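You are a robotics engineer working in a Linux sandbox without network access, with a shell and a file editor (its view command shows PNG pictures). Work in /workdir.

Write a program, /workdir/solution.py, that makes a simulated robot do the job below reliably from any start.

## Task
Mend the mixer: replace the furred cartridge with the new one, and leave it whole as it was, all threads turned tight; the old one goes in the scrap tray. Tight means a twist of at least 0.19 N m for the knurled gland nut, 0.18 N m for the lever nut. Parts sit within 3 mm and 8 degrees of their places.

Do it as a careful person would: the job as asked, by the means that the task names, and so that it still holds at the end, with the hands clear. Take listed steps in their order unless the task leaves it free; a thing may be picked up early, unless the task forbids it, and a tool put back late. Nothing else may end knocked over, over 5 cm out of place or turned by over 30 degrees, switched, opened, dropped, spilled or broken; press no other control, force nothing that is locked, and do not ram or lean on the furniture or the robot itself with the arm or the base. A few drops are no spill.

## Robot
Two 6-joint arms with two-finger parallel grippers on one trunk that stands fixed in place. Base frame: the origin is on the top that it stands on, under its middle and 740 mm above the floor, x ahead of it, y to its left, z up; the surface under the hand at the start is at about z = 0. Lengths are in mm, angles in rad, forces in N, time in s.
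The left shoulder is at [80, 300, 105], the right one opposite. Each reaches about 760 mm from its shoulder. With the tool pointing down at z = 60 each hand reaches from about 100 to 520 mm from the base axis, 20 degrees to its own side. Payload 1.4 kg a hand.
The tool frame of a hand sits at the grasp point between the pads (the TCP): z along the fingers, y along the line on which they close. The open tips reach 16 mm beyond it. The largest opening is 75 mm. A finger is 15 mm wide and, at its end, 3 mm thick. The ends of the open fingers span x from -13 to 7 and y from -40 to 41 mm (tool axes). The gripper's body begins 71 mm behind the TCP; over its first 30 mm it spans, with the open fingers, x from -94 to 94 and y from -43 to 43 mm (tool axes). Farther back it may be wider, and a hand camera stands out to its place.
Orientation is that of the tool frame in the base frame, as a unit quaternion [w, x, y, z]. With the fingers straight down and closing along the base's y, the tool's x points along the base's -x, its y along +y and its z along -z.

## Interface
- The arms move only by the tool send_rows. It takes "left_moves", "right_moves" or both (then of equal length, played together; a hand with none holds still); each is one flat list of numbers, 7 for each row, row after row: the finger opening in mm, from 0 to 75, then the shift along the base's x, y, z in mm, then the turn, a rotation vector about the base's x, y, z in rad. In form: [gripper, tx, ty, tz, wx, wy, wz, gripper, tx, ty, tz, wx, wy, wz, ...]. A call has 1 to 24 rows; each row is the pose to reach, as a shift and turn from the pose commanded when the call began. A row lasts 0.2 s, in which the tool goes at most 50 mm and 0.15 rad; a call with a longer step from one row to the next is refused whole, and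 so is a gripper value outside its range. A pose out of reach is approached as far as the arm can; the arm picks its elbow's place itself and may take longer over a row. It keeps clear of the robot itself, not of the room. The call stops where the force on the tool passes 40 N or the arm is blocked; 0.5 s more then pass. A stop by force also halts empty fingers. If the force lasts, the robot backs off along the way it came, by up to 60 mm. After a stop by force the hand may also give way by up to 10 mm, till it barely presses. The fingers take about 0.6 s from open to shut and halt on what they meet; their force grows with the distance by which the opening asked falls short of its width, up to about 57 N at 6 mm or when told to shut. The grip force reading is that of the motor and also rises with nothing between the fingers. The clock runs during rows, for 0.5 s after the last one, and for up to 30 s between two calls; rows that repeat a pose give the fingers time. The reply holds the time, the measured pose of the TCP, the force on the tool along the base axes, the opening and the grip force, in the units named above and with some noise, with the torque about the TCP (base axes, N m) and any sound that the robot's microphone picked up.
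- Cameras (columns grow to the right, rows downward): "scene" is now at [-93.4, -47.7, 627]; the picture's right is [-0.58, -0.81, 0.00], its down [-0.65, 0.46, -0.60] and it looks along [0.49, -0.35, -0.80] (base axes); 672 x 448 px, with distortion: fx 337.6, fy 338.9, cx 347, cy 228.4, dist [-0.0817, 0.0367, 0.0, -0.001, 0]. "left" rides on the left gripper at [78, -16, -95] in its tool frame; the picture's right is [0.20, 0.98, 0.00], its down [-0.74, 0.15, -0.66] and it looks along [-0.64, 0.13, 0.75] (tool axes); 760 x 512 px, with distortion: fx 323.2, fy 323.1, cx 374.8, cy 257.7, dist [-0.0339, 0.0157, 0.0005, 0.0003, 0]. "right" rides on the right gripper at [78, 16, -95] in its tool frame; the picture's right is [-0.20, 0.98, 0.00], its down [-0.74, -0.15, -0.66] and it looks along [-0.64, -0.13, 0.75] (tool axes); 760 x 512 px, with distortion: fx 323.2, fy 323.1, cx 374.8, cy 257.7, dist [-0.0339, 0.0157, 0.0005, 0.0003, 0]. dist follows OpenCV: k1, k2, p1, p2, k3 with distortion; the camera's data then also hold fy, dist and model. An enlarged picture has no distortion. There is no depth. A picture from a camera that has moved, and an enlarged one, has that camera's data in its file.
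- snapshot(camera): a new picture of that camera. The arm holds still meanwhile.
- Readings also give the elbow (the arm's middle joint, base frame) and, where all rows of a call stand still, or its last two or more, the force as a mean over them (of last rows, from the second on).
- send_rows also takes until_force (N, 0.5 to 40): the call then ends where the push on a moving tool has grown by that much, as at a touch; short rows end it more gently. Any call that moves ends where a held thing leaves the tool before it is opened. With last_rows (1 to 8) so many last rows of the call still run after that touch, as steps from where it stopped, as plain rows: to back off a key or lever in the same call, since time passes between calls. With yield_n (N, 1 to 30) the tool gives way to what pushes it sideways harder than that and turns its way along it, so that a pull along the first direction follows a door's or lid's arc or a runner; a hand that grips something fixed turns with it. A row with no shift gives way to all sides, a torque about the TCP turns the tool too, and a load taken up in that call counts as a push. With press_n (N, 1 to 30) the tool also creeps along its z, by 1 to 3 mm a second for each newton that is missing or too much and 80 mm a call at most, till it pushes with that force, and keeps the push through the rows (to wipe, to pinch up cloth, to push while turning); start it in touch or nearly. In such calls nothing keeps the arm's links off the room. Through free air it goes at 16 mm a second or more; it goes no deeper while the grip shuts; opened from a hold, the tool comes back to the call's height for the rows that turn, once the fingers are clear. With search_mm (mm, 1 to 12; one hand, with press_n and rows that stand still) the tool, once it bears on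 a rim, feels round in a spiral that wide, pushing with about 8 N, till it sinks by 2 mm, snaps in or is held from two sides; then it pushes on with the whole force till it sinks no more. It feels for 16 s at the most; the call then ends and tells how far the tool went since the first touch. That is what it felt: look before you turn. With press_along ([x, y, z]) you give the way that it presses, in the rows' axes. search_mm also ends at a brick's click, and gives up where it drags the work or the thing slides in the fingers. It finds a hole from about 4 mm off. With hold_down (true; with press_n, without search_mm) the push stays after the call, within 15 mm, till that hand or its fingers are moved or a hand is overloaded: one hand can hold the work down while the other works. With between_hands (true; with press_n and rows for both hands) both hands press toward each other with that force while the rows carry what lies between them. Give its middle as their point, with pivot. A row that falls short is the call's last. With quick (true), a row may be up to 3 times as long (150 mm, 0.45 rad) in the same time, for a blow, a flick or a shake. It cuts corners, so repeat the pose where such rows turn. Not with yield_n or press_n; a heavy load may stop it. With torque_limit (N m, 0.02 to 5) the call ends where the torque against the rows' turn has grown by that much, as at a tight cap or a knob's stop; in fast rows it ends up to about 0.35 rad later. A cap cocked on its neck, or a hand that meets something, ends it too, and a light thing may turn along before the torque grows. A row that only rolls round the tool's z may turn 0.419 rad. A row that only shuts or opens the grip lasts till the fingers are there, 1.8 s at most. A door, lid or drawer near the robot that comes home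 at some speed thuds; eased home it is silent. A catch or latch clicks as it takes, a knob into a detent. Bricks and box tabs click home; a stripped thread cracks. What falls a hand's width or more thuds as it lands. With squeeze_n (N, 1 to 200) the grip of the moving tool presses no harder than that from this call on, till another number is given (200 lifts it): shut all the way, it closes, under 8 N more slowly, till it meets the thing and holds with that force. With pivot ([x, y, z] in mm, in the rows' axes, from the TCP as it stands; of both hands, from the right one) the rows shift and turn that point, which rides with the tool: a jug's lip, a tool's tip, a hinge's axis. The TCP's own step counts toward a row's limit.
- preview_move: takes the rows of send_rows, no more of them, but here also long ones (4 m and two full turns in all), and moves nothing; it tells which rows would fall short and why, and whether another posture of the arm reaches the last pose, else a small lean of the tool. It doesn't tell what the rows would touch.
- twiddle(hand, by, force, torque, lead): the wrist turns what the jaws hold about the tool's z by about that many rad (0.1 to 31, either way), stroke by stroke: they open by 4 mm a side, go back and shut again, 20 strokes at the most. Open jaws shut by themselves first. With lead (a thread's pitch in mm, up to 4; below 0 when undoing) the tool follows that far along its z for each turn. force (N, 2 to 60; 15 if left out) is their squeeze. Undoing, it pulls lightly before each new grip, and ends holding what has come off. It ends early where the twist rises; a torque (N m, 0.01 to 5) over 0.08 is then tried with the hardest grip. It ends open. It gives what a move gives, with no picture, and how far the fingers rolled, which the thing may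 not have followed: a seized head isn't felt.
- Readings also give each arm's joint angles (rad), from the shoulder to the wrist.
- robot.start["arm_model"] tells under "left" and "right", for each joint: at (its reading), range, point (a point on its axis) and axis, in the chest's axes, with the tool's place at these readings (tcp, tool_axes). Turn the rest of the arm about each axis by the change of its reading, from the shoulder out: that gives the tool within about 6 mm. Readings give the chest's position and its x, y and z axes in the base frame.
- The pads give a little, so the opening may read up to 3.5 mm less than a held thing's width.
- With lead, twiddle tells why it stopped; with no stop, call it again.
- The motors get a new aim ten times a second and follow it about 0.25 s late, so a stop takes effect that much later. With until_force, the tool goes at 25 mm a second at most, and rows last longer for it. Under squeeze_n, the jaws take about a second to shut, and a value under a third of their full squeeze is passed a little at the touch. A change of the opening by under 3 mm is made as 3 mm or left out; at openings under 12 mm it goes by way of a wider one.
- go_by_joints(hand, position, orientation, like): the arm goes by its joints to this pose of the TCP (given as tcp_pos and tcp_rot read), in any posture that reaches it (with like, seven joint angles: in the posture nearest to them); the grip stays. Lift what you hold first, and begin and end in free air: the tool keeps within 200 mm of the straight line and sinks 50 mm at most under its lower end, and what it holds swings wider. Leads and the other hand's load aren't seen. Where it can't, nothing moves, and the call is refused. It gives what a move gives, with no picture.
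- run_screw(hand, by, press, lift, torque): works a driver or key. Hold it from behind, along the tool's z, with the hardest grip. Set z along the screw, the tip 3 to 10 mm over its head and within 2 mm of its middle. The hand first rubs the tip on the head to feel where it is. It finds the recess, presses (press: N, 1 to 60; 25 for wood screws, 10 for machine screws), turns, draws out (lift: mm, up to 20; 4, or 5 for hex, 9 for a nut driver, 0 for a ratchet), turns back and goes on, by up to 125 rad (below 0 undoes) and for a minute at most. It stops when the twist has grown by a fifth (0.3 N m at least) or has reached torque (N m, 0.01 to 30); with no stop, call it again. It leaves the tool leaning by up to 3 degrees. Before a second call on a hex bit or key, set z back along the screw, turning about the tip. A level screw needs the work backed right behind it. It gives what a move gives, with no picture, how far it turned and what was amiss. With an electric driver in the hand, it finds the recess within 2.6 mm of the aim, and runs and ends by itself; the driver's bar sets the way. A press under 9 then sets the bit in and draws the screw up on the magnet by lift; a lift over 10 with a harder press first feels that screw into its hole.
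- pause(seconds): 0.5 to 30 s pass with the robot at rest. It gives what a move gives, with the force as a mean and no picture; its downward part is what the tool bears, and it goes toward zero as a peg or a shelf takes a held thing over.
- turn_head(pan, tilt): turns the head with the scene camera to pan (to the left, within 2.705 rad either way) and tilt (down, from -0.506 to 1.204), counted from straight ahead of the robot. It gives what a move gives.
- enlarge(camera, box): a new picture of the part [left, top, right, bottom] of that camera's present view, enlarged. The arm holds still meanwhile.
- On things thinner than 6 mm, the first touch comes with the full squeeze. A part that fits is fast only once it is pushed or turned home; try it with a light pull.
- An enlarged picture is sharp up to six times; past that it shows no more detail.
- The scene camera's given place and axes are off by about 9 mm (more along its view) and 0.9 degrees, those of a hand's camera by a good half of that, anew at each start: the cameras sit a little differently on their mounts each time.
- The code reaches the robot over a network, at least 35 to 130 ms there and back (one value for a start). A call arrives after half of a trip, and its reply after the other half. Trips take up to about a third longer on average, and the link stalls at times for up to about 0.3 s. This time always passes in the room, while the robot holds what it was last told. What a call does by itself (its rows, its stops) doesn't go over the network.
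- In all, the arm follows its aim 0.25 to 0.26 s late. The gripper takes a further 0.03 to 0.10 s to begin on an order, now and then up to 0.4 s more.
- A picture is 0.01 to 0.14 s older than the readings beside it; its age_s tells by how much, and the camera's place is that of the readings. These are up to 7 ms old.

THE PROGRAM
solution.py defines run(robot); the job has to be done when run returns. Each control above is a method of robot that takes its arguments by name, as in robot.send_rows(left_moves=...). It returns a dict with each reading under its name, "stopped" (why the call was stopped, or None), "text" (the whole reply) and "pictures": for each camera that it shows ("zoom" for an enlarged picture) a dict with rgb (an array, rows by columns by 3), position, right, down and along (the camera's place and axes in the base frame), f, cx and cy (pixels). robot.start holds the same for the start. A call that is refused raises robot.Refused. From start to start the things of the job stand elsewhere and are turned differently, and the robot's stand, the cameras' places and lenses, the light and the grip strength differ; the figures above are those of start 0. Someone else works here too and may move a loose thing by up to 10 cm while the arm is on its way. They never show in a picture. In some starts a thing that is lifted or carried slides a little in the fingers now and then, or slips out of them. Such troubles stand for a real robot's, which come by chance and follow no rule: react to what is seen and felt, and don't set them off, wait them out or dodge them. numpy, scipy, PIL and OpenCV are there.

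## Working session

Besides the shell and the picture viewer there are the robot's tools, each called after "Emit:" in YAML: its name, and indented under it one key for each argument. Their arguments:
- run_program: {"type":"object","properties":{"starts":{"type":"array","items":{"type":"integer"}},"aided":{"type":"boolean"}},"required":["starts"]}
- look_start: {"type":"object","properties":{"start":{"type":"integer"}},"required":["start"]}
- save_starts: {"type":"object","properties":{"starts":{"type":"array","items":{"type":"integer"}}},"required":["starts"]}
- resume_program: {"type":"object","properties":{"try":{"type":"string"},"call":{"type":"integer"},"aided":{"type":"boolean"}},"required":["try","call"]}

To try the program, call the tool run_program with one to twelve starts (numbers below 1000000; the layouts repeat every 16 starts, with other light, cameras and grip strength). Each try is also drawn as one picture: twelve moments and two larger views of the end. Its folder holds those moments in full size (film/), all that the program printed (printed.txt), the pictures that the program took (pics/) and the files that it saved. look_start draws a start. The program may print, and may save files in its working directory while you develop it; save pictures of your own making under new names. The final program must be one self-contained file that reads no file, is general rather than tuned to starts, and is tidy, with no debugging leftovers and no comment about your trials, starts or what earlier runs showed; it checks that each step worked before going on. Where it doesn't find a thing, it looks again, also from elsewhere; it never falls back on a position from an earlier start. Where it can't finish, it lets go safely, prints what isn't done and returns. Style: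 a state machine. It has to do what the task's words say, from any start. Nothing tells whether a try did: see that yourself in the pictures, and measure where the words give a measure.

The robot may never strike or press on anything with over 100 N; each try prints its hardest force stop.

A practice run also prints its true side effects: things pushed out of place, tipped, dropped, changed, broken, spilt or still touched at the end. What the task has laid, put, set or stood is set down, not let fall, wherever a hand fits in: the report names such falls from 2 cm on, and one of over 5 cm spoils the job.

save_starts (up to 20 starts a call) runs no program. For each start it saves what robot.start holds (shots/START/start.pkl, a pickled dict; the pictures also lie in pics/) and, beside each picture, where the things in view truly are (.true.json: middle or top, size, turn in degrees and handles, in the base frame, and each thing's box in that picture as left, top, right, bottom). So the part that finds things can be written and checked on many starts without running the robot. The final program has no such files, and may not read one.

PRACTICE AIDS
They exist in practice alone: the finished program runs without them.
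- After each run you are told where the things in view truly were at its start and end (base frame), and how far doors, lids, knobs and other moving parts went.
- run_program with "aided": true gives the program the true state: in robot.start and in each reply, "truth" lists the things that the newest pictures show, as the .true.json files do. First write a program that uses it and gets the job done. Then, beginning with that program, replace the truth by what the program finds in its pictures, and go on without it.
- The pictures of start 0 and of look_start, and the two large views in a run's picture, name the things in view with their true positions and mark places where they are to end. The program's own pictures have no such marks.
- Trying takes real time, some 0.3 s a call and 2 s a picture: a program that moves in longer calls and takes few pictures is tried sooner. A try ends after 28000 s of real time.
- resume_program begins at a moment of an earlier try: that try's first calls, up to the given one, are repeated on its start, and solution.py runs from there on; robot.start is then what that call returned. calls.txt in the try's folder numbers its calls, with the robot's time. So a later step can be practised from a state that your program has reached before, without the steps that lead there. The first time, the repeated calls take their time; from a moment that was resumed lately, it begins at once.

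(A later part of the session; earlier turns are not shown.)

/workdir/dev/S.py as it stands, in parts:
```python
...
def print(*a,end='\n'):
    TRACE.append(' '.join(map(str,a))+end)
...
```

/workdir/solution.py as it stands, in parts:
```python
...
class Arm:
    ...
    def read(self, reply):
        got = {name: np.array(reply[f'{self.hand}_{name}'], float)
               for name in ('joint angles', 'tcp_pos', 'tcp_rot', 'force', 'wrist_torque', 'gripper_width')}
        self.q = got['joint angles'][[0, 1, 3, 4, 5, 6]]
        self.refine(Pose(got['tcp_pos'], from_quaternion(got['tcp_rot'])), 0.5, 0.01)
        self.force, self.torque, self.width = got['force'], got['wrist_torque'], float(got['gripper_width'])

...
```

View /tmp/end051_0.png

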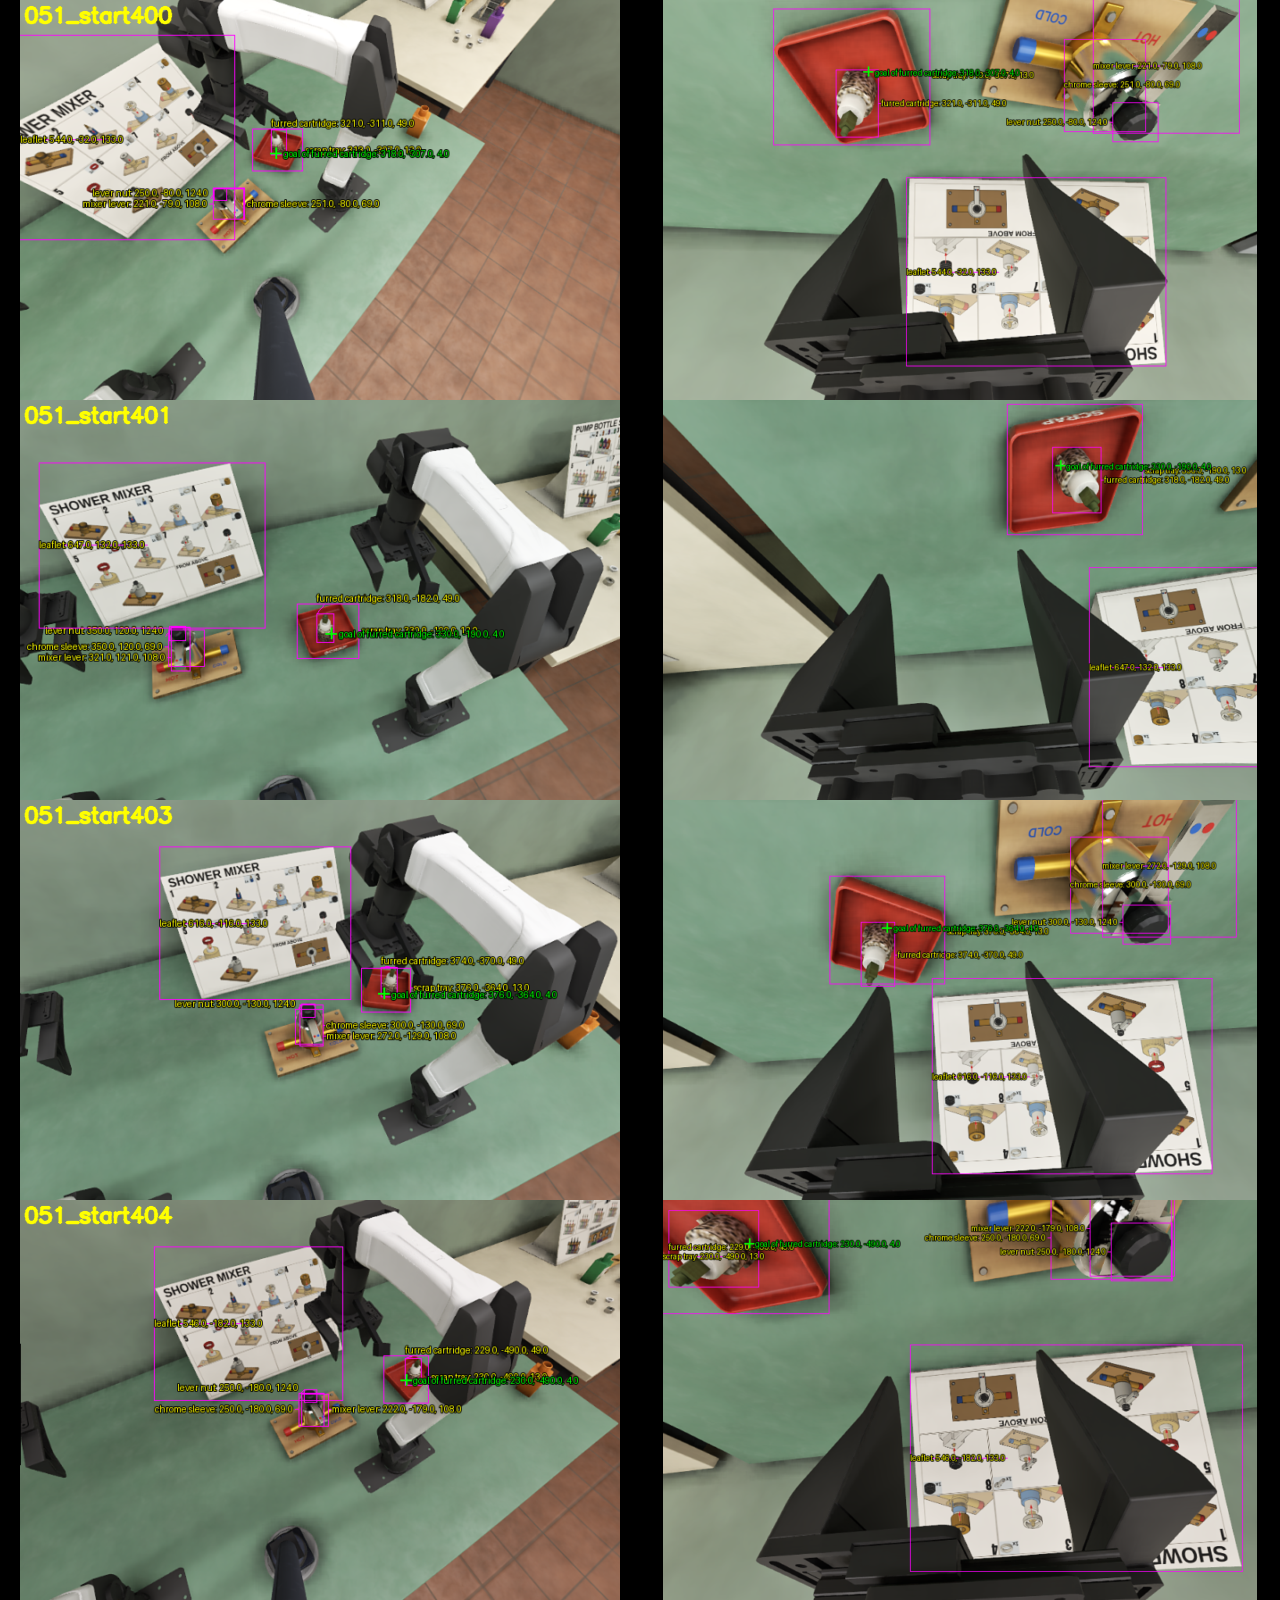

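View /tmp/end051_1.png

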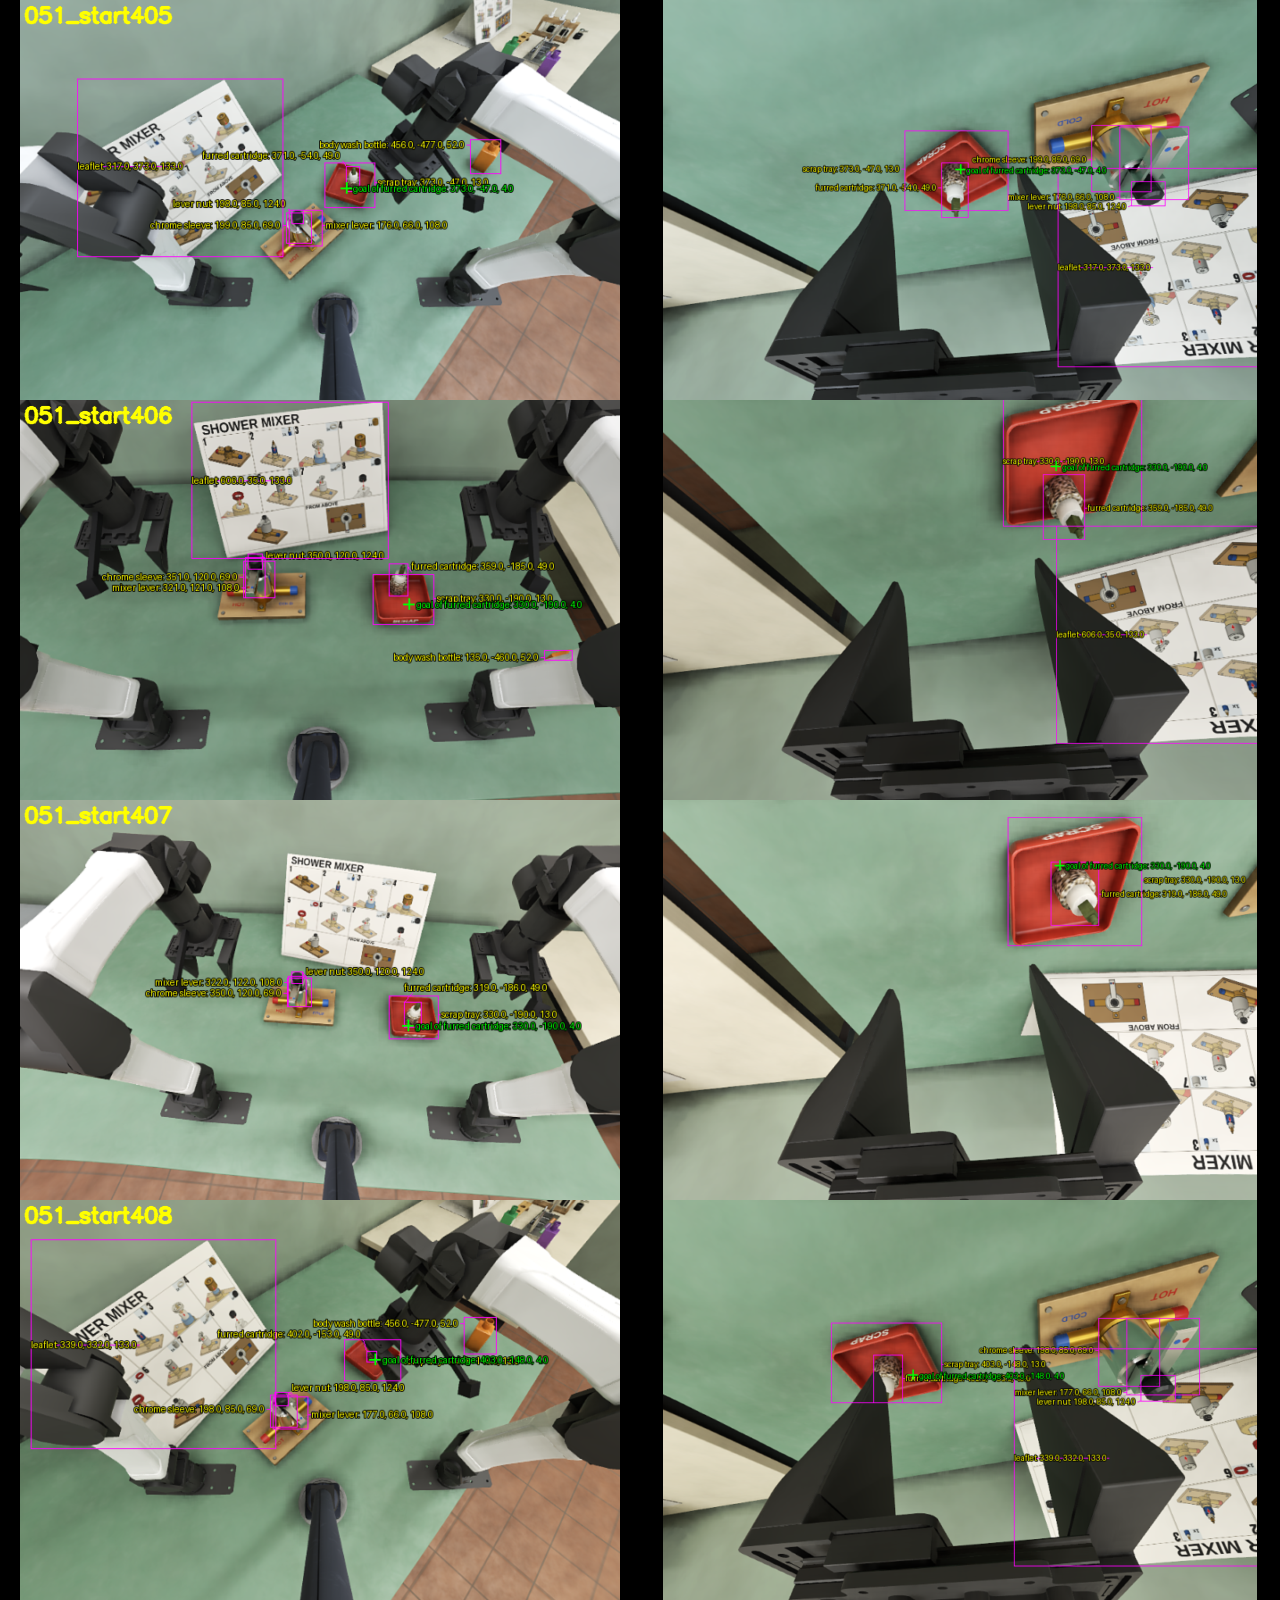

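View /tmp/end051_2.png

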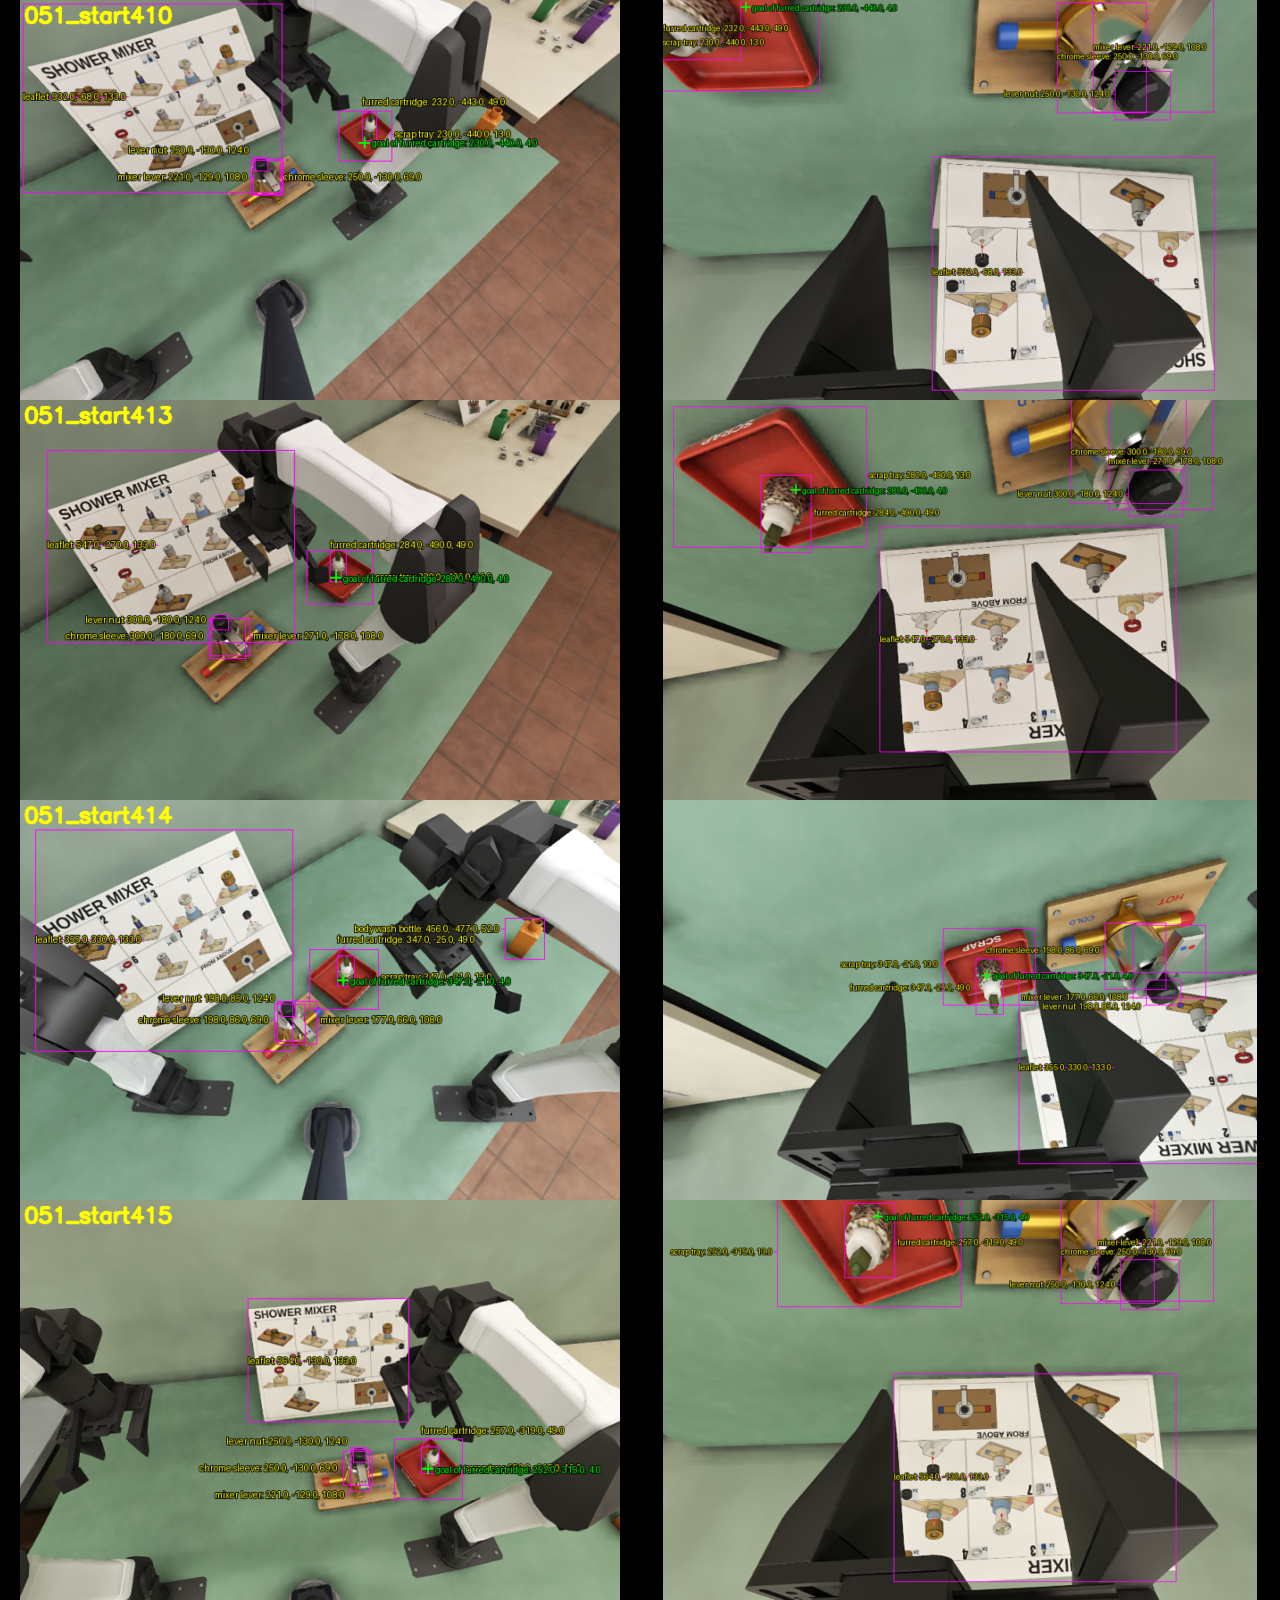

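```bash
cd /workdir; cat dev/build.sh; echo ----; cat dev/w.py | head -40; echo ----; cat dev/exp_audit.py; echo ----; cat dev/exp_more.py; echo ----; grep -n "def slacken" -B60 -A30 solution.py
```

```text
#!/bin/sh
# usage: [STATE=file BASE=n] build.sh files...
cd /workdir; cat src/[a-y]_*.py dev/harness.py > dev/S.py; cat dev/S.py "$@" > solution.py
if [ -n "$STATE" ]; then echo "STATE='$(base64 -w0 $STATE)'" >> solution.py; else echo "STATE=None" >> solution.py; fi
echo "BASE=${BASE:-0}" >> solution.py
----


def wrapm(cls,name,after=None,before=None):
    old=getattr(cls,name)
    def new(s,*a,**k):
        if before: before(s,*a,**k)
        r=old(s,*a,**k)
        if after: after(s,r,*a,**k)
        return r
    new.__name__=name; setattr(cls,name,new)
LAST={}
def _look(a,v,*x,**k):
    LAST['view']=v; LAST['n']=REC[0].n; save_view('v%04d'%REC[0].n,v)
wrapm(Arm,'look',_look)
wrapm(Job,'look_at_scene',lambda j,v,*a,**k: save_view('s%04d'%REC[0].n,v))
def _sight(th,r,view,pose,spread,reaches,others=()): LAST['sight']=(th,r,view,others); LAST.setdefault('all',[]).append((th,r,view,others,pose))
wrapm(Thing,'sight',_sight)
def shot(tag,th,r,view,others):
    cv2.imwrite('o%04d_%s.jpg'%(LAST['n'],tag),overlay(view,th,r.pose,others,'%d %s %s e%.2f'%(LAST['n'],tag,th.name,r.edges)))
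TN={'lever':'mixer lever','red ring':'scald stop ring','gland nut':'knurled gland nut','white ring':'pressure ring'}
def tru(j,part,pose):
    t=REC[0].truth.get(TN.get(part.name,part.name)); m=REC[0].truth.get('_board')
    if not t or m is None: return ''
    c=j.mixer.pose(m.inverse()(t['centre'])); mine=pose(part.corners.min(0)/2+part.corners.max(0)/2)
    return 'TRUE d%s yaw %.1f tilt %s'%(mine-c,deg(wrap(pose.yaw-(np.radians(t['yaw']+90)-m.yaw+j.mixer.pose.yaw),part.period or 1e-6)),t['tilt'])
_standing=standing
def standing(view,th,pose,others,*a,**k):
    r=_standing(view,th,pose,others,*a,**k); LAST['sight']=(th,r,view,others); LAST.setdefault('all',[]).append((th,r,view,others,pose)); return r
_lying=lying
def lying(view,th,pose,others,*a,**k):
    r=_lying(view,th,pose,others,*a,**k); LAST['sight']=(th,r,view,others); return r
_F=Job.find
def find(j,part,*a,**k):
    ok=False
    try: _F(j,part,*a,**k); ok=True
    finally:
        th,s,v,o=LAST['sight']; shot('find',th,s,v,o); P=part.pose if ok else s.pose
        print('  [%d] find'%REC[0].n,part.name,part.whole.postures.index(part),ok,s.pose.p,'yaw %.1f e%.2f'%(deg(P.yaw),s.edges),tru(j,part,P))
Job.find=find
def _exam(j,r,part,point,st):
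----


def _survey(j):
    close=[j.arm.look() for _ in j.visit(map(j.lookout,(-0.3,0.6,1.5)))]
    far=[j.look_at_scene()]
    for thing,least,step in (j.tray,0.4,4.0),(j.bottle,0.3,5.0):
        if not j.spot(close,thing,least,step,None): j.spot(far,thing,least,step,None)
    j.new.pose=None
    j.map_table(close+far)
    return j.chore_done
_survey.__name__='survey'
Job.survey=_survey
_undo=Job.undo
def _audit(j):
    nut,arm=j.stack[-1],j.arm
    if getattr(nut,'audited',0): return _undo(j)
    nut.audited=1
    middle,pitch=j.choose_grasp(nut); low,high=j.arc(nut,pitch,middle)
    j.regrip(nut,low,pitch)
    name=TN.get(nut.name,nut.name); out=[]; y0=j.facing(nut)
    def ty():
        arm.look(); t=REC[0].truth.get(name); return t and t['yaw']
    say('AUDIT',nut.name,'true yaw',ty(),'torque at rest %.2f'%arm.torque[2])
    goal=y0
    for i in range(60):
        goal=max(goal,j.facing(nut))+(0.03 if i<22 else 0.12)
        if goal>high: break
        j.screw(nut,goal,0.0)
        out.append('%.0f:%.2f:%s'%(deg(j.facing(nut)-y0),arm.torque[2],ty() if i%2 else ''))
    say('  hand deg:torque:true yaw ',' '.join(out))
    if nut.pitch>1: j.let_go(nut); return None
    return _undo(j)
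_audit.__name__='undo'
Job.undo=_audit
_run=run
class Again:
    def __init__(s,robot):
        s.r=robot; s.Refused=robot.Refused; pics={}
        for c in 'scene','left','right':
            r=robot.snapshot(camera=c); pics[c]=r['pictures'][c]
        s.start={**robot.start,**r,'pictures':pics}
    def __getattr__(s,n): return getattr(s.r,n)
def run(robot): _run(Again(robot))
_init=Job.__init__
def _init2(j,robot):
    _init(j,robot)
    for a in j.arms: a.resume_aim()
Job.__init__=_init2
----


def _more(j):
    nut,arm=j.stack[-1],j.arm
    middle,pitch=j.choose_grasp(nut); low,high=j.arc(nut,pitch,middle)
    name=TN.get(nut.name,nut.name)
    def ty():
        arm.look(); t=REC[0].truth.get(name); return t and t['yaw']
    first=ty(); turned=[0.0,first]; say('true yaw',first)
    def angle():
        y=ty()
        if y is None: return 999
        turned[0]-=(y-turned[1]+180)%360-180; turned[1]=y
        return turned[0]
    for _ in range(2):
        j.regrip(nut,high,pitch); out=[]; hard=0
        while hard<4 and j.facing(nut)-0.08>low and len(out)<60:
            j.screw(nut,j.facing(nut)-0.08,-2.0); t=arm.torque[2]; hard+=t>0.47
            out.append('%.0f:%.2f'%(angle(),t))
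        say('  further (true deg:reading) '+' '.join(out))
        if hard>=4: break
    j.let_go(nut)
_more.__name__='undo'
Job.undo=_more
----
2164-        """Lowers the held part onto the mixer."""
2165-        arm, part = self.arm, self.held
2166-        seat = self.place_for([self.seat(part)], [self.mixer, *self.stack])
2167-        self.travel(self.hold_over(seat, self.clear_height(part)))
2168-        self.see_board()
2169-        if not self.check_hold():
2170-            raise Trouble(f'the {part.name} has shifted in the fingers')
2171-        arm.settle(self.hold_over(seat, self.clear_height(part)), 1.5, 3)
2172-        for gate in part.gates:
2173-            self.pass_gate(seat, gate)
2174-        if part.pitch:
2175-            arm.slide(self.hold_over(seat, 3 * part.pitch - 3), 4)
2176-        else:
2177-            self.press_home(seat)
2178-        self.leave_on_mixer(Pose(np.r_[seat.p[:2], self.held_pose().p[2]], seat.R))
2179-        if part.pitch:
2180-            return self.start_thread
2181-        self.chores.append(self.check_seat)
2182-        self.let_go(part)
2183-        self.back_off(part)
2184-        return self.decide
2185-
2186-    def start_thread(self):
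2187-        """Turns the nut back on its thread's start, so that the first stroke forward is a long one."""
2188-        nut = self.stack[-1]
2189-        self.screw(nut, self.arc(nut, pitch_of(self.arm.pose()), self.facing(nut))[1], -1.0, 0.0)
2190-        nut.wound = 0.0
2191-        return self.tighten
2192-
2193-    def tighten(self):
2194-        """Screws a nut on in steps that shorten as the twist grows."""
2195-        arm, nut = self.arm, self.stack[-1]
2196-        middle, pitch = self.choose_grasp(nut)
2197-        low, high = self.arc(nut, pitch_of(arm.pose()), self.facing(nut))
2198-        twists = [0.0, 0.0]
2199-        while twists[-1] < TIGHT or twists[-2] < 0.5 * TIGHT:
2200-            if nut.wound > THREAD + 4 * np.pi:
2201-                self.askew, nut.wound = True, 0.0
2202-                raise Trouble(f'the {nut.name} does not get tight')
2203-            step = np.clip(0.8 * (TIGHT - twists[-1]), 0.05, 0.25)
2204-            if self.facing(nut) - step < low:
2205-                low, high = self.arc(nut, pitch, middle)
2206-                self.regrip(nut, high, pitch)
2207-            self.screw(nut, self.facing(nut) - step, -2.0)
2208-            twists.append(arm.torque[2] - np.median(nut.drag))
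2209-            if twists[-1] < 0.1:
2210-                nut.drag.append(arm.torque[2])
2211-        if nut.wound < THREAD - 2 * np.pi:
2212-            self.askew = True
2213-            raise Trouble(f'the {nut.name} jams before it is home')
2214-        turning = [twist for twist in twists if 0.1 < twist < 1.25 * TIGHT]
2215-        if np.mean(turning[-10:] or [0]) < SNUG and nut.retries:
2216-            return self.slacken
2217-        nut.tight = True
2218-        self.chores.append(self.check_seat)
2219-        self.let_go(nut)
2220-        self.swing(nut, middle, pitch)
2221-        self.back_off(nut)
2222-        return self.decide
2223-
2224:    def slacken(self):
2225-        """Turns back a nut that has stopped before its twist had built up, so that the part under it can settle."""
2226-        nut = self.stack[-1]
2227-        print(f'slacken: the {nut.name} has stopped early')
2228-        middle, pitch = self.choose_grasp(nut)
2229-        low, high = self.arc(nut, pitch, middle)
2230-        nut.retries -= 1
2231-        for _ in range(int(2.5 * np.pi / max(high - low, 0.1)) + 1):
2232-            self.regrip(nut, low, pitch)
2233-            self.screw(nut, high, -1.0)
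2234-        return self.tighten
2235-
2236-    def check_seat(self):
2237-        """Sees from above that the top part sits at its height, and where the spindle stands."""
2238-        part = self.stack[-1]
2239-        self.see_board()
2240-        view = self.arm.look(self.mixer.pose(drum(34, part.seat, max(TOP, part.seat + part.height), 8)))
2241-        seen = standing(view, part, part.pose, self.near(part, part.pose.p), 3.0, 0.07)
2242-        spindle = standing(view, self.new, self.new.pose, self.near(self.new, part.pose.p), 2.5, 0.07)
2243-        if spindle.edges > 0.6 and abs(spindle.pose.p[2] - self.new.seat) < 2.5:
2244-            self.new.pose = upright(spindle.pose)
2245-        if seen.edges > 0.5:
2246-            part.pose = upright(seen.pose)
2247-        self.chore_done()
2248-        if part.pose.p[2] > part.seat + 2.5:
2249-            self.askew = True
2250-            raise Trouble(f'the {part.name} is not home')
2251-        return self.decide
2252-
2253-    def finish(self):
2254-        next(self.visit(map(self.lookout, (0.5, 1.0, -0.5, 0.0))), None)
```

```bash
cd /workdir; dev/build.sh dev/w.py dev/exp_audit.py; python3 -c "import ast;ast.parse(open('solution.py').read())" && echo ok; for s in 403 404 406 413; do tail -1 runs/051_start$s/calls.txt; done
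```

```text
ok
1256 1828.3 s send_rows
1105 1668.8 s send_rows
947 1366.0 s send_rows
865 1272.6 s send_rows
```

Emit:
resume_program:
  try: "051_start404"
  call: 1105
  aided: true

```text
start 404: the program ran to its end; ended at 2079 s after 326 calls; force stops 0; side effects: none; picture: runs/052_start404/film.png
truly, at the start (base frame, mm): new cartridge middle [358.0, -217.0, 45.0], turned 134.0 degrees; chrome sleeve middle [250.0, -180.0, 69.0], turned -90.0 degrees; mixer lever middle [222.0, -180.0, 108.0], turned -90.0 degrees; lever nut middle [250.0, -180.0, 124.0], turned -90.0 degrees; leaflet middle [546.0, -182.0, 133.0], turned -93.0 degrees; scrap tray middle [230.0, -490.0, 13.0], turned -90.0 degrees
truly, at the end (base frame, mm): new cartridge middle [250.0, -180.0, 79.0], turned 90.0 degrees; pressure ring middle [249.0, -181.0, 78.0], turned -88.0 degrees; scald stop ring middle [137.0, -44.0, 5.0], turned -52.0 degrees; chrome sleeve middle [349.0, -349.0, 29.0], turned -134.0 degrees; mixer lever middle [235.0, 19.0, 8.0], turned -29.0 degrees; knurled gland nut middle [250.0, -180.0, 68.0], turned 34.0 degrees; furred cartridge middle [229.0, -490.0, 49.0], turned -169.0 degrees; scrap tray top [230.0, -490.0, 4.0], turned -90.0 degrees; leaflet middle [546.0, -182.0, 133.0], turned -93.0 degrees; scrap tray middle [230.0, -490.0, 13.0], turned -90.0 degrees
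AUDIT lever nut true yaw -164.0 torque at rest -0.01
  hand deg:torque:true yaw  1:-0.18: 3:-0.26:-161.0 4:-0.25: 6:-0.23:-158.0 7:-0.19: 10:-0.23:-154.0 11:-0.20: 13:-0.25:-151.0 14:-0.19: 16:-0.24:-148.0 18:-0.25: 20:-0.19:-145.0 21:-0.19: 23:-0.19:-141.0 25:-0.21: 26:-0.25:-138.0 28:-0.20: 30:-0.26:-135.0 32:-0.22: 33:-0.22:-131.0 35:-0.21: 37:-0.20:-128.0 44:-0.24: 51:-0.19:-114.0 58:-0.22: 65:-0.18:-100.0 71:-0.17: 78:-0.16:-86.0 85:-0.15: 92:-0.15:-73.0 99:-0.18: 106:-0.15:-59.0 113:-0.18: 120:-0.17:-45.0 127:-0.14: 134:-0.10:-31.0 140:-0.15: 148:-0.15:-18.0 154:-0.12: 161:-0.10:-4.0 168:-0.13: 175:-0.09:10.0 182:-0.10:
AUDIT gland nut true yaw 173.0 torque at rest -0.11
  hand deg:torque:true yaw  -0:-0.36: 2:-0.35:175.0 3:-0.32: 6:-0.24:179.0 7:-0.26: 10:-0.25:-177.0 11:-0.22: 13:-0.17:-174.0 15:-0.12: 17:-0.13:-170.0 19:-0.08: 21:-0.03:-166.0 22:-0.07: 24:-0.07:-163.0 25:-0.05: 27:-0.07:-159.0 29:-0.09: 31:-0.06:-156.0 32:-0.04: 34:-0.11:-152.0 36:-0.06: 38:-0.07:-149.0 45:-0.08: 52:-0.08:-134.0 59:-0.05: 66:-0.06:-120.0 73:-0.06: 80:-0.08:-106.0 87:-0.03: 94:-0.05:-92.0 101:-0.07: 108:-0.09:-78.0 115:-0.07: 122:-0.09:-64.0 129:-0.08: 136:-0.04:-50.0 143:-0.07: 150:-0.03:-36.0 158:-0.02: 165:-0.06:-22.0 172:-0.04: 179:-0.10:-8.0 186:-0.05: 193:-0.07:6.0 199:-0.04: 207:-0.05:20.0 213:-0.03: 220:0.00:34.0
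end [323] grip 70 -> 69.6 [ 259.85 -175.81   67.43] F [0.4 0.3 1.1] T [0.01 0.03 0.02]
```

```bash
cd /workdir; grep -c "_audit" solution.py; cat src/*.py | cmp - dev/solution_v10.py && echo "src = v10"; cmp dev/solution_v10.py runs/051_start404/solution.py && echo "v10 = run 051"; ls runs | tail -3
```

```text
3
src = v10
v10 = run 051
051_start414
051_start415
052_start404
```

Emit:
resume_program:
  try: "051_start403"
  call: 1256
  aided: true

```text
start 403: the program ran to its end; ended at 2259 s after 338 calls; force stops 0; side effects: none; picture: runs/053_start403/film.png
truly, at the start (base frame, mm): new cartridge middle [460.0, -189.0, 45.0], turned -152.0 degrees; chrome sleeve middle [300.0, -130.0, 69.0], turned -90.0 degrees; mixer lever middle [272.0, -130.0, 108.0], turned -90.0 degrees; lever nut middle [300.0, -130.0, 124.0], turned -90.0 degrees; scrap tray top [376.0, -364.0, 4.0], turned 61.0 degrees; scrap tray middle [376.0, -364.0, 13.0], turned 61.0 degrees; leaflet middle [616.0, -116.0, 133.0], turned -91.0 degrees
truly, at the end (base frame, mm): new cartridge middle [300.0, -130.0, 79.0], turned -90.0 degrees; scald stop ring middle [260.0, 31.0, 5.0], turned -67.0 degrees; chrome sleeve middle [442.0, -202.0, 29.0], turned -112.0 degrees; mixer lever middle [181.0, 55.0, 8.0], turned -17.0 degrees; knurled gland nut middle [300.0, -130.0, 68.0], turned -153.0 degrees; lever nut middle [168.0, -65.0, 8.0], turned 35.0 degrees; furred cartridge middle [374.0, -370.0, 49.0], turned -138.0 degrees; scrap tray top [376.0, -364.0, 4.0], turned 61.0 degrees; scrap tray middle [376.0, -364.0, 13.0], turned 61.0 degrees; leaflet middle [616.0, -116.0, 133.0], turned -91.0 degrees
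AUDIT lever nut true yaw -173.0 torque at rest 0.07
  hand deg:torque:true yaw  1:-0.19: 2:-0.19:-171.0 4:-0.22: 6:-0.23:-167.0 8:-0.24: 9:-0.26:-164.0 11:-0.19: 12:-0.28:-161.0 15:-0.21: 16:-0.25:-158.0 18:-0.22: 20:-0.26:-154.0 21:-0.19: 23:-0.18:-151.0 25:-0.24: 27:-0.23:-147.0 28:-0.18: 30:-0.23:-144.0 32:-0.26: 33:-0.19:-140.0 35:-0.25: 37:-0.24:-137.0 44:-0.22: 51:-0.21:-123.0 58:-0.23: 65:-0.18:-109.0 72:-0.17: 78:-0.24:-96.0 85:-0.20: 92:-0.15:-82.0 99:-0.19: 106:-0.17:-68.0 113:-0.19: 120:-0.16:-54.0 127:-0.16: 134:-0.17:-41.0 140:-0.12: 147:-0.11:-27.0 154:-0.16: 161:-0.18:-13.0 168:-0.13: 175:-0.15:1.0 182:-0.12: 189:-0.11:15.0 196:-0.09: 202:-0.06:29.0
AUDIT gland nut true yaw -12.0 torque at rest 0.01
  hand deg:torque:true yaw  0:-0.34: 2:-0.33:-10.0 4:-0.34: 5:-0.30:-7.0 7:-0.26: 9:-0.26:-3.0 11:-0.25: 13:-0.18:1.0 15:-0.16: 16:-0.15:4.0 19:-0.13: 20:-0.07:8.0 22:-0.09: 24:-0.08:12.0 26:-0.06: 27:-0.07:15.0 29:-0.10: 31:-0.06:19.0 32:-0.11: 34:-0.07:22.0 36:-0.07: 37:-0.11:25.0 45:-0.07: 52:-0.08:39.0 58:-0.13: 65:-0.08:53.0 72:-0.07: 79:-0.09:67.0 86:-0.06: 93:-0.10:81.0 100:-0.09: 107:-0.10:95.0 114:-0.06: 121:-0.11:109.0 128:-0.09: 135:-0.08:123.0 142:-0.06: 149:-0.09:137.0 156:-0.09: 163:-0.08:151.0 170:-0.05: 177:-0.11:165.0 185:-0.05: 192:-0.06:180.0 199:-0.07: 206:-0.04:-166.0 213:-0.09: 220:-0.07:-153.0
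end [335] grip 70 -> 70.3 [ 301.27 -127.69   68.89] F [0.4 0.1 0.1] T [0.01 0.01 0.01]
```

Emit:
resume_program:
  try: "051_start406"
  call: 947
  aided: true

```text
start 406: the program ran to its end; ended at 1790 s after 345 calls; force stops 0; side effects: none; picture: runs/054_start406/film.png
truly, at the start (base frame, mm): new cartridge middle [236.0, 4.0, 45.0], turned 140.0 degrees; chrome sleeve middle [350.0, 120.0, 69.0], turned -90.0 degrees; mixer lever middle [322.0, 120.0, 108.0], turned -90.0 degrees; lever nut middle [350.0, 120.0, 124.0], turned -90.0 degrees; scrap tray top [330.0, -190.0, 4.0], turned -90.0 degrees; scrap tray middle [330.0, -190.0, 13.0], turned -90.0 degrees; body wash bottle middle [135.0, -460.0, 52.0], turned -81.0 degrees; leaflet middle [606.0, 35.0, 133.0], turned -78.0 degrees
truly, at the end (base frame, mm): new cartridge middle [350.0, 120.0, 79.0], turned 90.0 degrees; pressure ring middle [350.0, 120.0, 78.0], turned -120.0 degrees; scald stop ring middle [427.0, 266.0, 5.0], turned -63.0 degrees; chrome sleeve middle [209.0, -1.0, 29.0], turned -119.0 degrees; mixer lever middle [349.0, 316.0, 8.0], turned -85.0 degrees; knurled gland nut middle [350.0, 120.0, 68.0], turned -158.0 degrees; lever nut middle [224.0, 96.0, 8.0], turned -96.0 degrees; furred cartridge middle [359.0, -185.0, 49.0], turned -116.0 degrees; scrap tray top [330.0, -190.0, 4.0], turned -90.0 degrees; scrap tray middle [330.0, -190.0, 13.0], turned -90.0 degrees; leaflet middle [606.0, 35.0, 133.0], turned -78.0 degrees
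AUDIT lever nut true yaw 178.0 torque at rest -0.02
  hand deg:torque:true yaw  1:-0.16: 3:-0.25:-180.0 4:-0.23: 6:-0.22:-176.0 7:-0.26: 9:-0.27:-173.0 11:-0.25: 13:-0.24:-170.0 14:-0.23: 16:-0.27:-166.0 18:-0.23: 20:-0.26:-163.0 21:-0.22: 23:-0.27:-160.0 24:-0.22: 27:-0.24:-156.0 28:-0.23: 30:-0.26:-153.0 31:-0.23: 34:-0.25:-149.0 35:-0.24: 37:-0.22:-146.0 44:-0.24: 51:-0.22:-132.0 58:-0.23: 65:-0.21:-119.0 71:-0.17: 78:-0.18:-105.0 85:-0.17: 92:-0.23:-91.0 99:-0.13: 106:-0.16:-77.0 113:-0.13: 120:-0.14:-64.0 127:-0.18: 133:-0.20:-50.0 141:-0.12: 147:-0.14:-36.0 154:-0.12: 161:-0.13:-22.0 168:-0.10: 175:-0.08:-8.0 182:-0.16:
AUDIT gland nut true yaw -16.0 torque at rest 0.00
  hand deg:torque:true yaw  0:-0.40: 2:-0.37:-14.0 3:-0.39: 5:-0.39:-11.0 7:-0.33: 9:-0.28:-7.0 11:-0.27: 13:-0.25:-3.0 14:-0.21: 16:-0.21:0.0 18:-0.17: 20:-0.14:4.0 22:-0.13: 24:-0.12:8.0 26:-0.08: 28:-0.03:11.0 29:-0.04: 31:-0.07:15.0 33:-0.07: 34:-0.09:18.0 36:-0.05: 38:-0.08:22.0 45:-0.05: 52:-0.04:36.0 59:-0.06: 66:-0.05:50.0 73:-0.03: 80:-0.06:64.0 87:-0.05: 94:-0.07:77.0 101:-0.06: 108:-0.09:91.0 114:-0.10: 121:-0.08:105.0 128:-0.08: 135:-0.09:119.0 142:-0.09: 149:-0.08:132.0 155:-0.06: 162:-0.08:146.0 169:-0.09: 176:-0.07:160.0 183:-0.07: 190:-0.09:174.0 197:-0.08: 204:-0.04:-172.0 210:-0.05: 217:-0.10:-158.0
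end [342] grip 70 -> 69.9 [351.32 121.43  67.8 ] F [-1.5  1.  -1. ] T [ 0.01  0.01 -0.01]
```

Emit:
resume_program:
  try: "051_start413"
  call: 865
  aided: true

```text
start 413: the program ran to its end; ended at 1691 s after 336 calls; force stops 0; side effects: none; picture: runs/055_start413/film.png
truly, at the start (base frame, mm): new cartridge middle [334.0, -344.0, 45.0], turned -130.0 degrees; chrome sleeve middle [300.0, -180.0, 69.0], turned -90.0 degrees; mixer lever middle [272.0, -180.0, 108.0], turned -90.0 degrees; lever nut middle [300.0, -180.0, 124.0], turned -90.0 degrees; leaflet middle [547.0, -270.0, 133.0], turned -103.0 degrees; scrap tray middle [280.0, -490.0, 13.0], turned -90.0 degrees
truly, at the end (base frame, mm): new cartridge middle [300.0, -180.0, 79.0], turned -90.0 degrees; pressure ring middle [299.0, -180.0, 78.0], turned -92.0 degrees; scald stop ring middle [407.0, -197.0, 5.0], turned -158.0 degrees; chrome sleeve middle [310.0, -350.0, 29.0], turned -127.0 degrees; mixer lever middle [174.0, -1.0, 8.0], turned -22.0 degrees; knurled gland nut middle [300.0, -180.0, 68.0], turned -152.0 degrees; lever nut middle [290.0, -17.0, 8.0], turned 19.0 degrees; leaflet middle [547.0, -270.0, 133.0], turned -103.0 degrees; scrap tray middle [280.0, -490.0, 13.0], turned -90.0 degrees
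AUDIT lever nut true yaw -164.0 torque at rest 0.05
  hand deg:torque:true yaw  1:-0.18: 3:-0.22:-162.0 4:-0.20: 6:-0.23:-159.0 7:-0.24: 10:-0.27:-156.0 11:-0.24: 13:-0.20:-153.0 14:-0.23: 16:-0.25:-150.0 18:-0.24: 20:-0.23:-146.0 21:-0.18: 23:-0.19:-143.0 24:-0.18: 27:-0.13:-140.0 28:-0.25: 30:-0.24:-137.0 32:-0.20: 33:-0.24:-133.0 35:-0.25: 37:-0.21:-130.0 44:-0.15: 51:-0.18:-116.0 58:-0.20: 65:-0.15:-103.0 72:-0.18: 79:-0.11:-89.0 85:-0.20: 92:-0.13:-75.0 99:-0.13: 106:-0.15:-62.0 113:-0.11: 120:-0.15:-48.0 127:-0.11: 134:-0.16:-34.0 140:-0.12: 147:-0.07:-21.0 154:-0.10: 161:-0.14:-7.0 168:-0.12: 175:-0.10:7.0 182:-0.08:
AUDIT gland nut true yaw -14.0 torque at rest -0.02
  hand deg:torque:true yaw  0:-0.39: 2:-0.35:-12.0 3:-0.31: 5:-0.32:-9.0 7:-0.26: 10:-0.25:-5.0 11:-0.25: 13:-0.20:-1.0 15:-0.17: 17:-0.12:3.0 18:-0.11: 20:-0.08:6.0 22:-0.09: 24:-0.06:10.0 26:-0.06: 28:-0.08:14.0 29:-0.03: 31:-0.11:17.0 32:-0.06: 34:-0.08:21.0 36:-0.09: 38:-0.05:24.0 45:-0.05: 52:-0.05:38.0 59:-0.09: 66:-0.11:53.0 73:-0.06: 80:-0.08:67.0 87:-0.06: 94:-0.07:81.0 101:-0.07: 108:-0.10:95.0 116:-0.08: 123:-0.06:109.0 130:-0.04: 137:-0.06:123.0 144:-0.03: 151:-0.03:138.0 158:-0.04: 165:-0.07:152.0 172:-0.08: 179:-0.09:166.0 187:-0.04: 194:-0.06:-180.0 200:-0.07: 207:-0.04:-166.0 214:-0.07: 221:-0.04:-152.0
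end [333] grip 70 -> 69.9 [ 312.69 -176.7    69.58] F [-0.8 -1.3 -1. ] T [-0.03  0.01  0.04]
```

```bash
cd /workdir; cp dev/solution_v10.py solution.py; cmp solution.py runs/051_start400/solution.py && echo "restored = file of run 051"; grep -c "_audit\|truth" solution.py; python3 dev/lint.py solution.py; grep -n "^TIGHT\|^SNUG" solution.py
python3 - <<'E'
import re,glob,numpy as np
for f in sorted(glob.glob('runs/05[2-5]_*/printed.txt')):
    L=[l for l in open(f) if 'hand deg' in l]
    lv,gl=[np.array([(float(a),-float(b)) for a,b in re.findall(r'(-?\d+):(-?\d\.\d\d):',l)]) for l in L]
    drag=gl[gl[:,0]>40,1].mean()
    l=lv[(lv[:,0]>2)&(lv[:,0]<38),1].mean(); g=gl[:3,1].mean()
    print(f.split('/')[1],'free-running drag %.3f | lever undo raw %.3f net %.3f | gland undo raw %.3f net %.3f'%(drag,l,l-drag,g,g-drag))
E
```

```text
restored = file of run 051
0
unused local step jacobian
unused local a lambda
unused local b lambda
unused local ys block
unused local zs block
unused local up wires
unused local eye wires
unused local eye wires
unused local up wires
unused local up face
unused local local distance
unused local gap outline
unused local share scan
unused local reply read
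unused local start send
unused local along follow
unused local foot __init__
unused local but standing
unused local arm gaps
unused local opening gaps
unused local grip gaps
unused local skin gaps
unused local across lifts
unused local place shortest_way
unused local spread standing
unused local reach lying
unused local spread lying
unused local yaws candidates
unused local rests candidates
unused local part near
unused local point near
unused local radius near
unused local middle tray_places
unused local index choose_hand
unused local pose clearance
unused local lean choose_grasp
unused local yaw is_free
unused local tool clues
unused local view clues
unused local tiles clues
unused local pitch swing
stored never read set()
read never stored ['FRICTION', 'LAG_ROWS', 'PLAY', 'PULSE_NOISE', 'Refused', 'STIFFNESS', 'cycle', 'default_rng', 'edges', 'get', 'heappop', 'heappush', 'integers', 'inv', 'islice', 'join', 'namedtuple', 'normal', 'pinv', 'pop', 'product', 'svd']
1958:TIGHT = 0.32         # N m, beyond the wrist's own friction
1959:SNUG = 0.21          # N m, which a nut is to take while it still turns
052_start404 free-running drag 0.057 | lever undo raw 0.220 net 0.163 | gland undo raw 0.343 net 0.286
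053_start403 free-running drag 0.080 | lever undo raw 0.228 net 0.148 | gland undo raw 0.337 net 0.257
054_start406 free-running drag 0.070 | lever undo raw 0.242 net 0.173 | gland undo raw 0.387 net 0.317
055_start413 free-running drag 0.063 | lever undo raw 0.220 net 0.157 | gland undo raw 0.350 net 0.287
```

```bash
cd /workdir; for d in runs/03[7-9]_* runs/04[0-9]_* runs/050_*; do n=$(grep -c "AUDIT\|further" $d/printed.txt); [ "$n" != 0 ] && { echo "== $d ($(head -1 $d/calls.txt | cut -c1-80))"; grep -A1 "AUDIT lever" $d/printed.txt | cut -c1-520; grep "further" $d/printed.txt | cut -c1-420; }; done; ls dev/exp_*
```

```text
== runs/037_start315 (1 0.1 s snapshot)
AUDIT lever nut true yaw -164.0 torque at rest 0.04
  hand deg:torque:true yaw  1:-0.09: 2:-0.26:-162.0 3:-0.24: 5:-0.22:-159.0 7:-0.28: 9:-0.26:-155.0 11:-0.19: 12:-0.21:-152.0 14:-0.17: 16:-0.20:-149.0 17:-0.27: 19:-0.24:-146.0 21:-0.21: 22:-0.20:-142.0 24:-0.22: 26:-0.24:-139.0 28:-0.18: 30:-0.26:-136.0 31:-0.24: 33:-0.15:-132.0 34:-0.27: 37:-0.27:-129.0 43:-0.17: 50:-0.15:-115.0 57:-0.17: 64:-0.16:-101.0 71:-0.12: 78:-0.20:-87.0 85:-0.12: 92:-0.09:-74.0 99:-0.14: 106:-0.11:-60.0 113:-0.16:
== runs/038_start304 (1 0.1 s snapshot)
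AUDIT lever nut true yaw -90.0 torque at rest 0.00
  hand deg:torque:true yaw  1:-0.16: 3:-0.18:-87.0 4:-0.19: 7:-0.13:-84.0 8:-0.16: 10:-0.12:-80.0 11:-0.16: 13:-0.14:-77.0 15:-0.19: 17:-0.14:-73.0 18:-0.19: 20:-0.14:-70.0 22:-0.15: 24:-0.09:-66.0 25:-0.10: 26:-0.16:-64.0 29:-0.16: 31:-0.15:-60.0 32:-0.16: 34:-0.16:-56.0 35:-0.16: 37:-0.21:-53.0 44:-0.07: 51:-0.12:-39.0 58:-0.08: 65:-0.10:-25.0 72:-0.09: 79:-0.11:-11.0 86:-0.06: 93:-0.11:3.0 100:-0.06: 107:-0.09:16.0 113:-0.09: 120:-0.06:30.0 127:-0.10: 134:-0.11:44.0 141:-0.06: 148:-0.06:58.0 155:-0.06: 162:-0.09
== runs/038_start315 (1 0.1 s snapshot)
AUDIT lever nut true yaw -45.0 torque at rest -0.02
  hand deg:torque:true yaw  1:-0.12: 2:-0.06:-42.0 4:-0.15: 6:-0.15:-39.0 8:-0.14: 9:-0.10:-36.0 11:-0.16: 13:-0.12:-32.0 15:-0.15: 17:-0.15:-29.0 19:-0.17: 20:-0.12:-25.0 22:-0.11: 23:-0.13:-22.0 25:-0.21: 27:-0.13:-19.0 28:-0.16: 30:-0.14:-16.0 32:-0.19: 34:-0.10:-12.0 36:-0.13: 37:-0.15:-9.0 44:-0.13: 51:-0.13:5.0 58:-0.09: 65:-0.17:19.0 72:-0.10: 79:-0.12:33.0 86:-0.07: 93:-0.08:47.0 100:-0.05: 107:-0.11:60.0 114:-0.08:
== runs/039_start304 (1 0.1 s snapshot)
AUDIT lever nut true yaw -159.0 torque at rest 0.06
  hand deg:torque:true yaw  1:-0.10: 2:-0.11:-157.0 3:-0.27: 5:-0.22:-154.0 7:-0.21: 8:-0.24:-151.0 10:-0.26: 12:-0.22:-148.0 14:-0.22: 15:-0.25:-144.0 17:-0.24: 19:-0.26:-141.0 20:-0.21: 22:-0.21:-138.0 24:-0.23: 25:-0.25:-135.0 28:-0.26: 29:-0.19:-131.0 31:-0.23: 33:-0.20:-128.0 35:-0.19: 36:-0.26:-125.0 43:-0.20: 50:-0.16:-111.0 57:-0.14: 64:-0.17:-97.0 71:-0.17: 78:-0.17:-84.0 85:-0.14: 92:-0.17:-70.0 98:-0.14: 105:-0.14:-56.0 112:-0.14: 119:-0.11:-43.0 126:-0.15: 133:-0.09:-29.0 140:-0.12: 147:-0.13:-15.0 153:
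== runs/041_start304 (1 0.1 s snapshot)
  further (true deg:reading) 0:0.57 0:0.55 0:0.49 0:0.43 0:0.41 0:0.47 0:0.70
== runs/042_start173 (1 0.1 s snapshot)
  further (true deg:reading) 0:0.42 0:0.43 0:0.34 0:0.43 0:0.55 0:0.60 0:0.63 0:0.70
dev/exp_audit.py
dev/exp_back.py
dev/exp_drop.py
dev/exp_loop.py
dev/exp_more.py
dev/exp_open.py
dev/exp_prev.py
dev/exp_redo.py
dev/exp_slack.py
```

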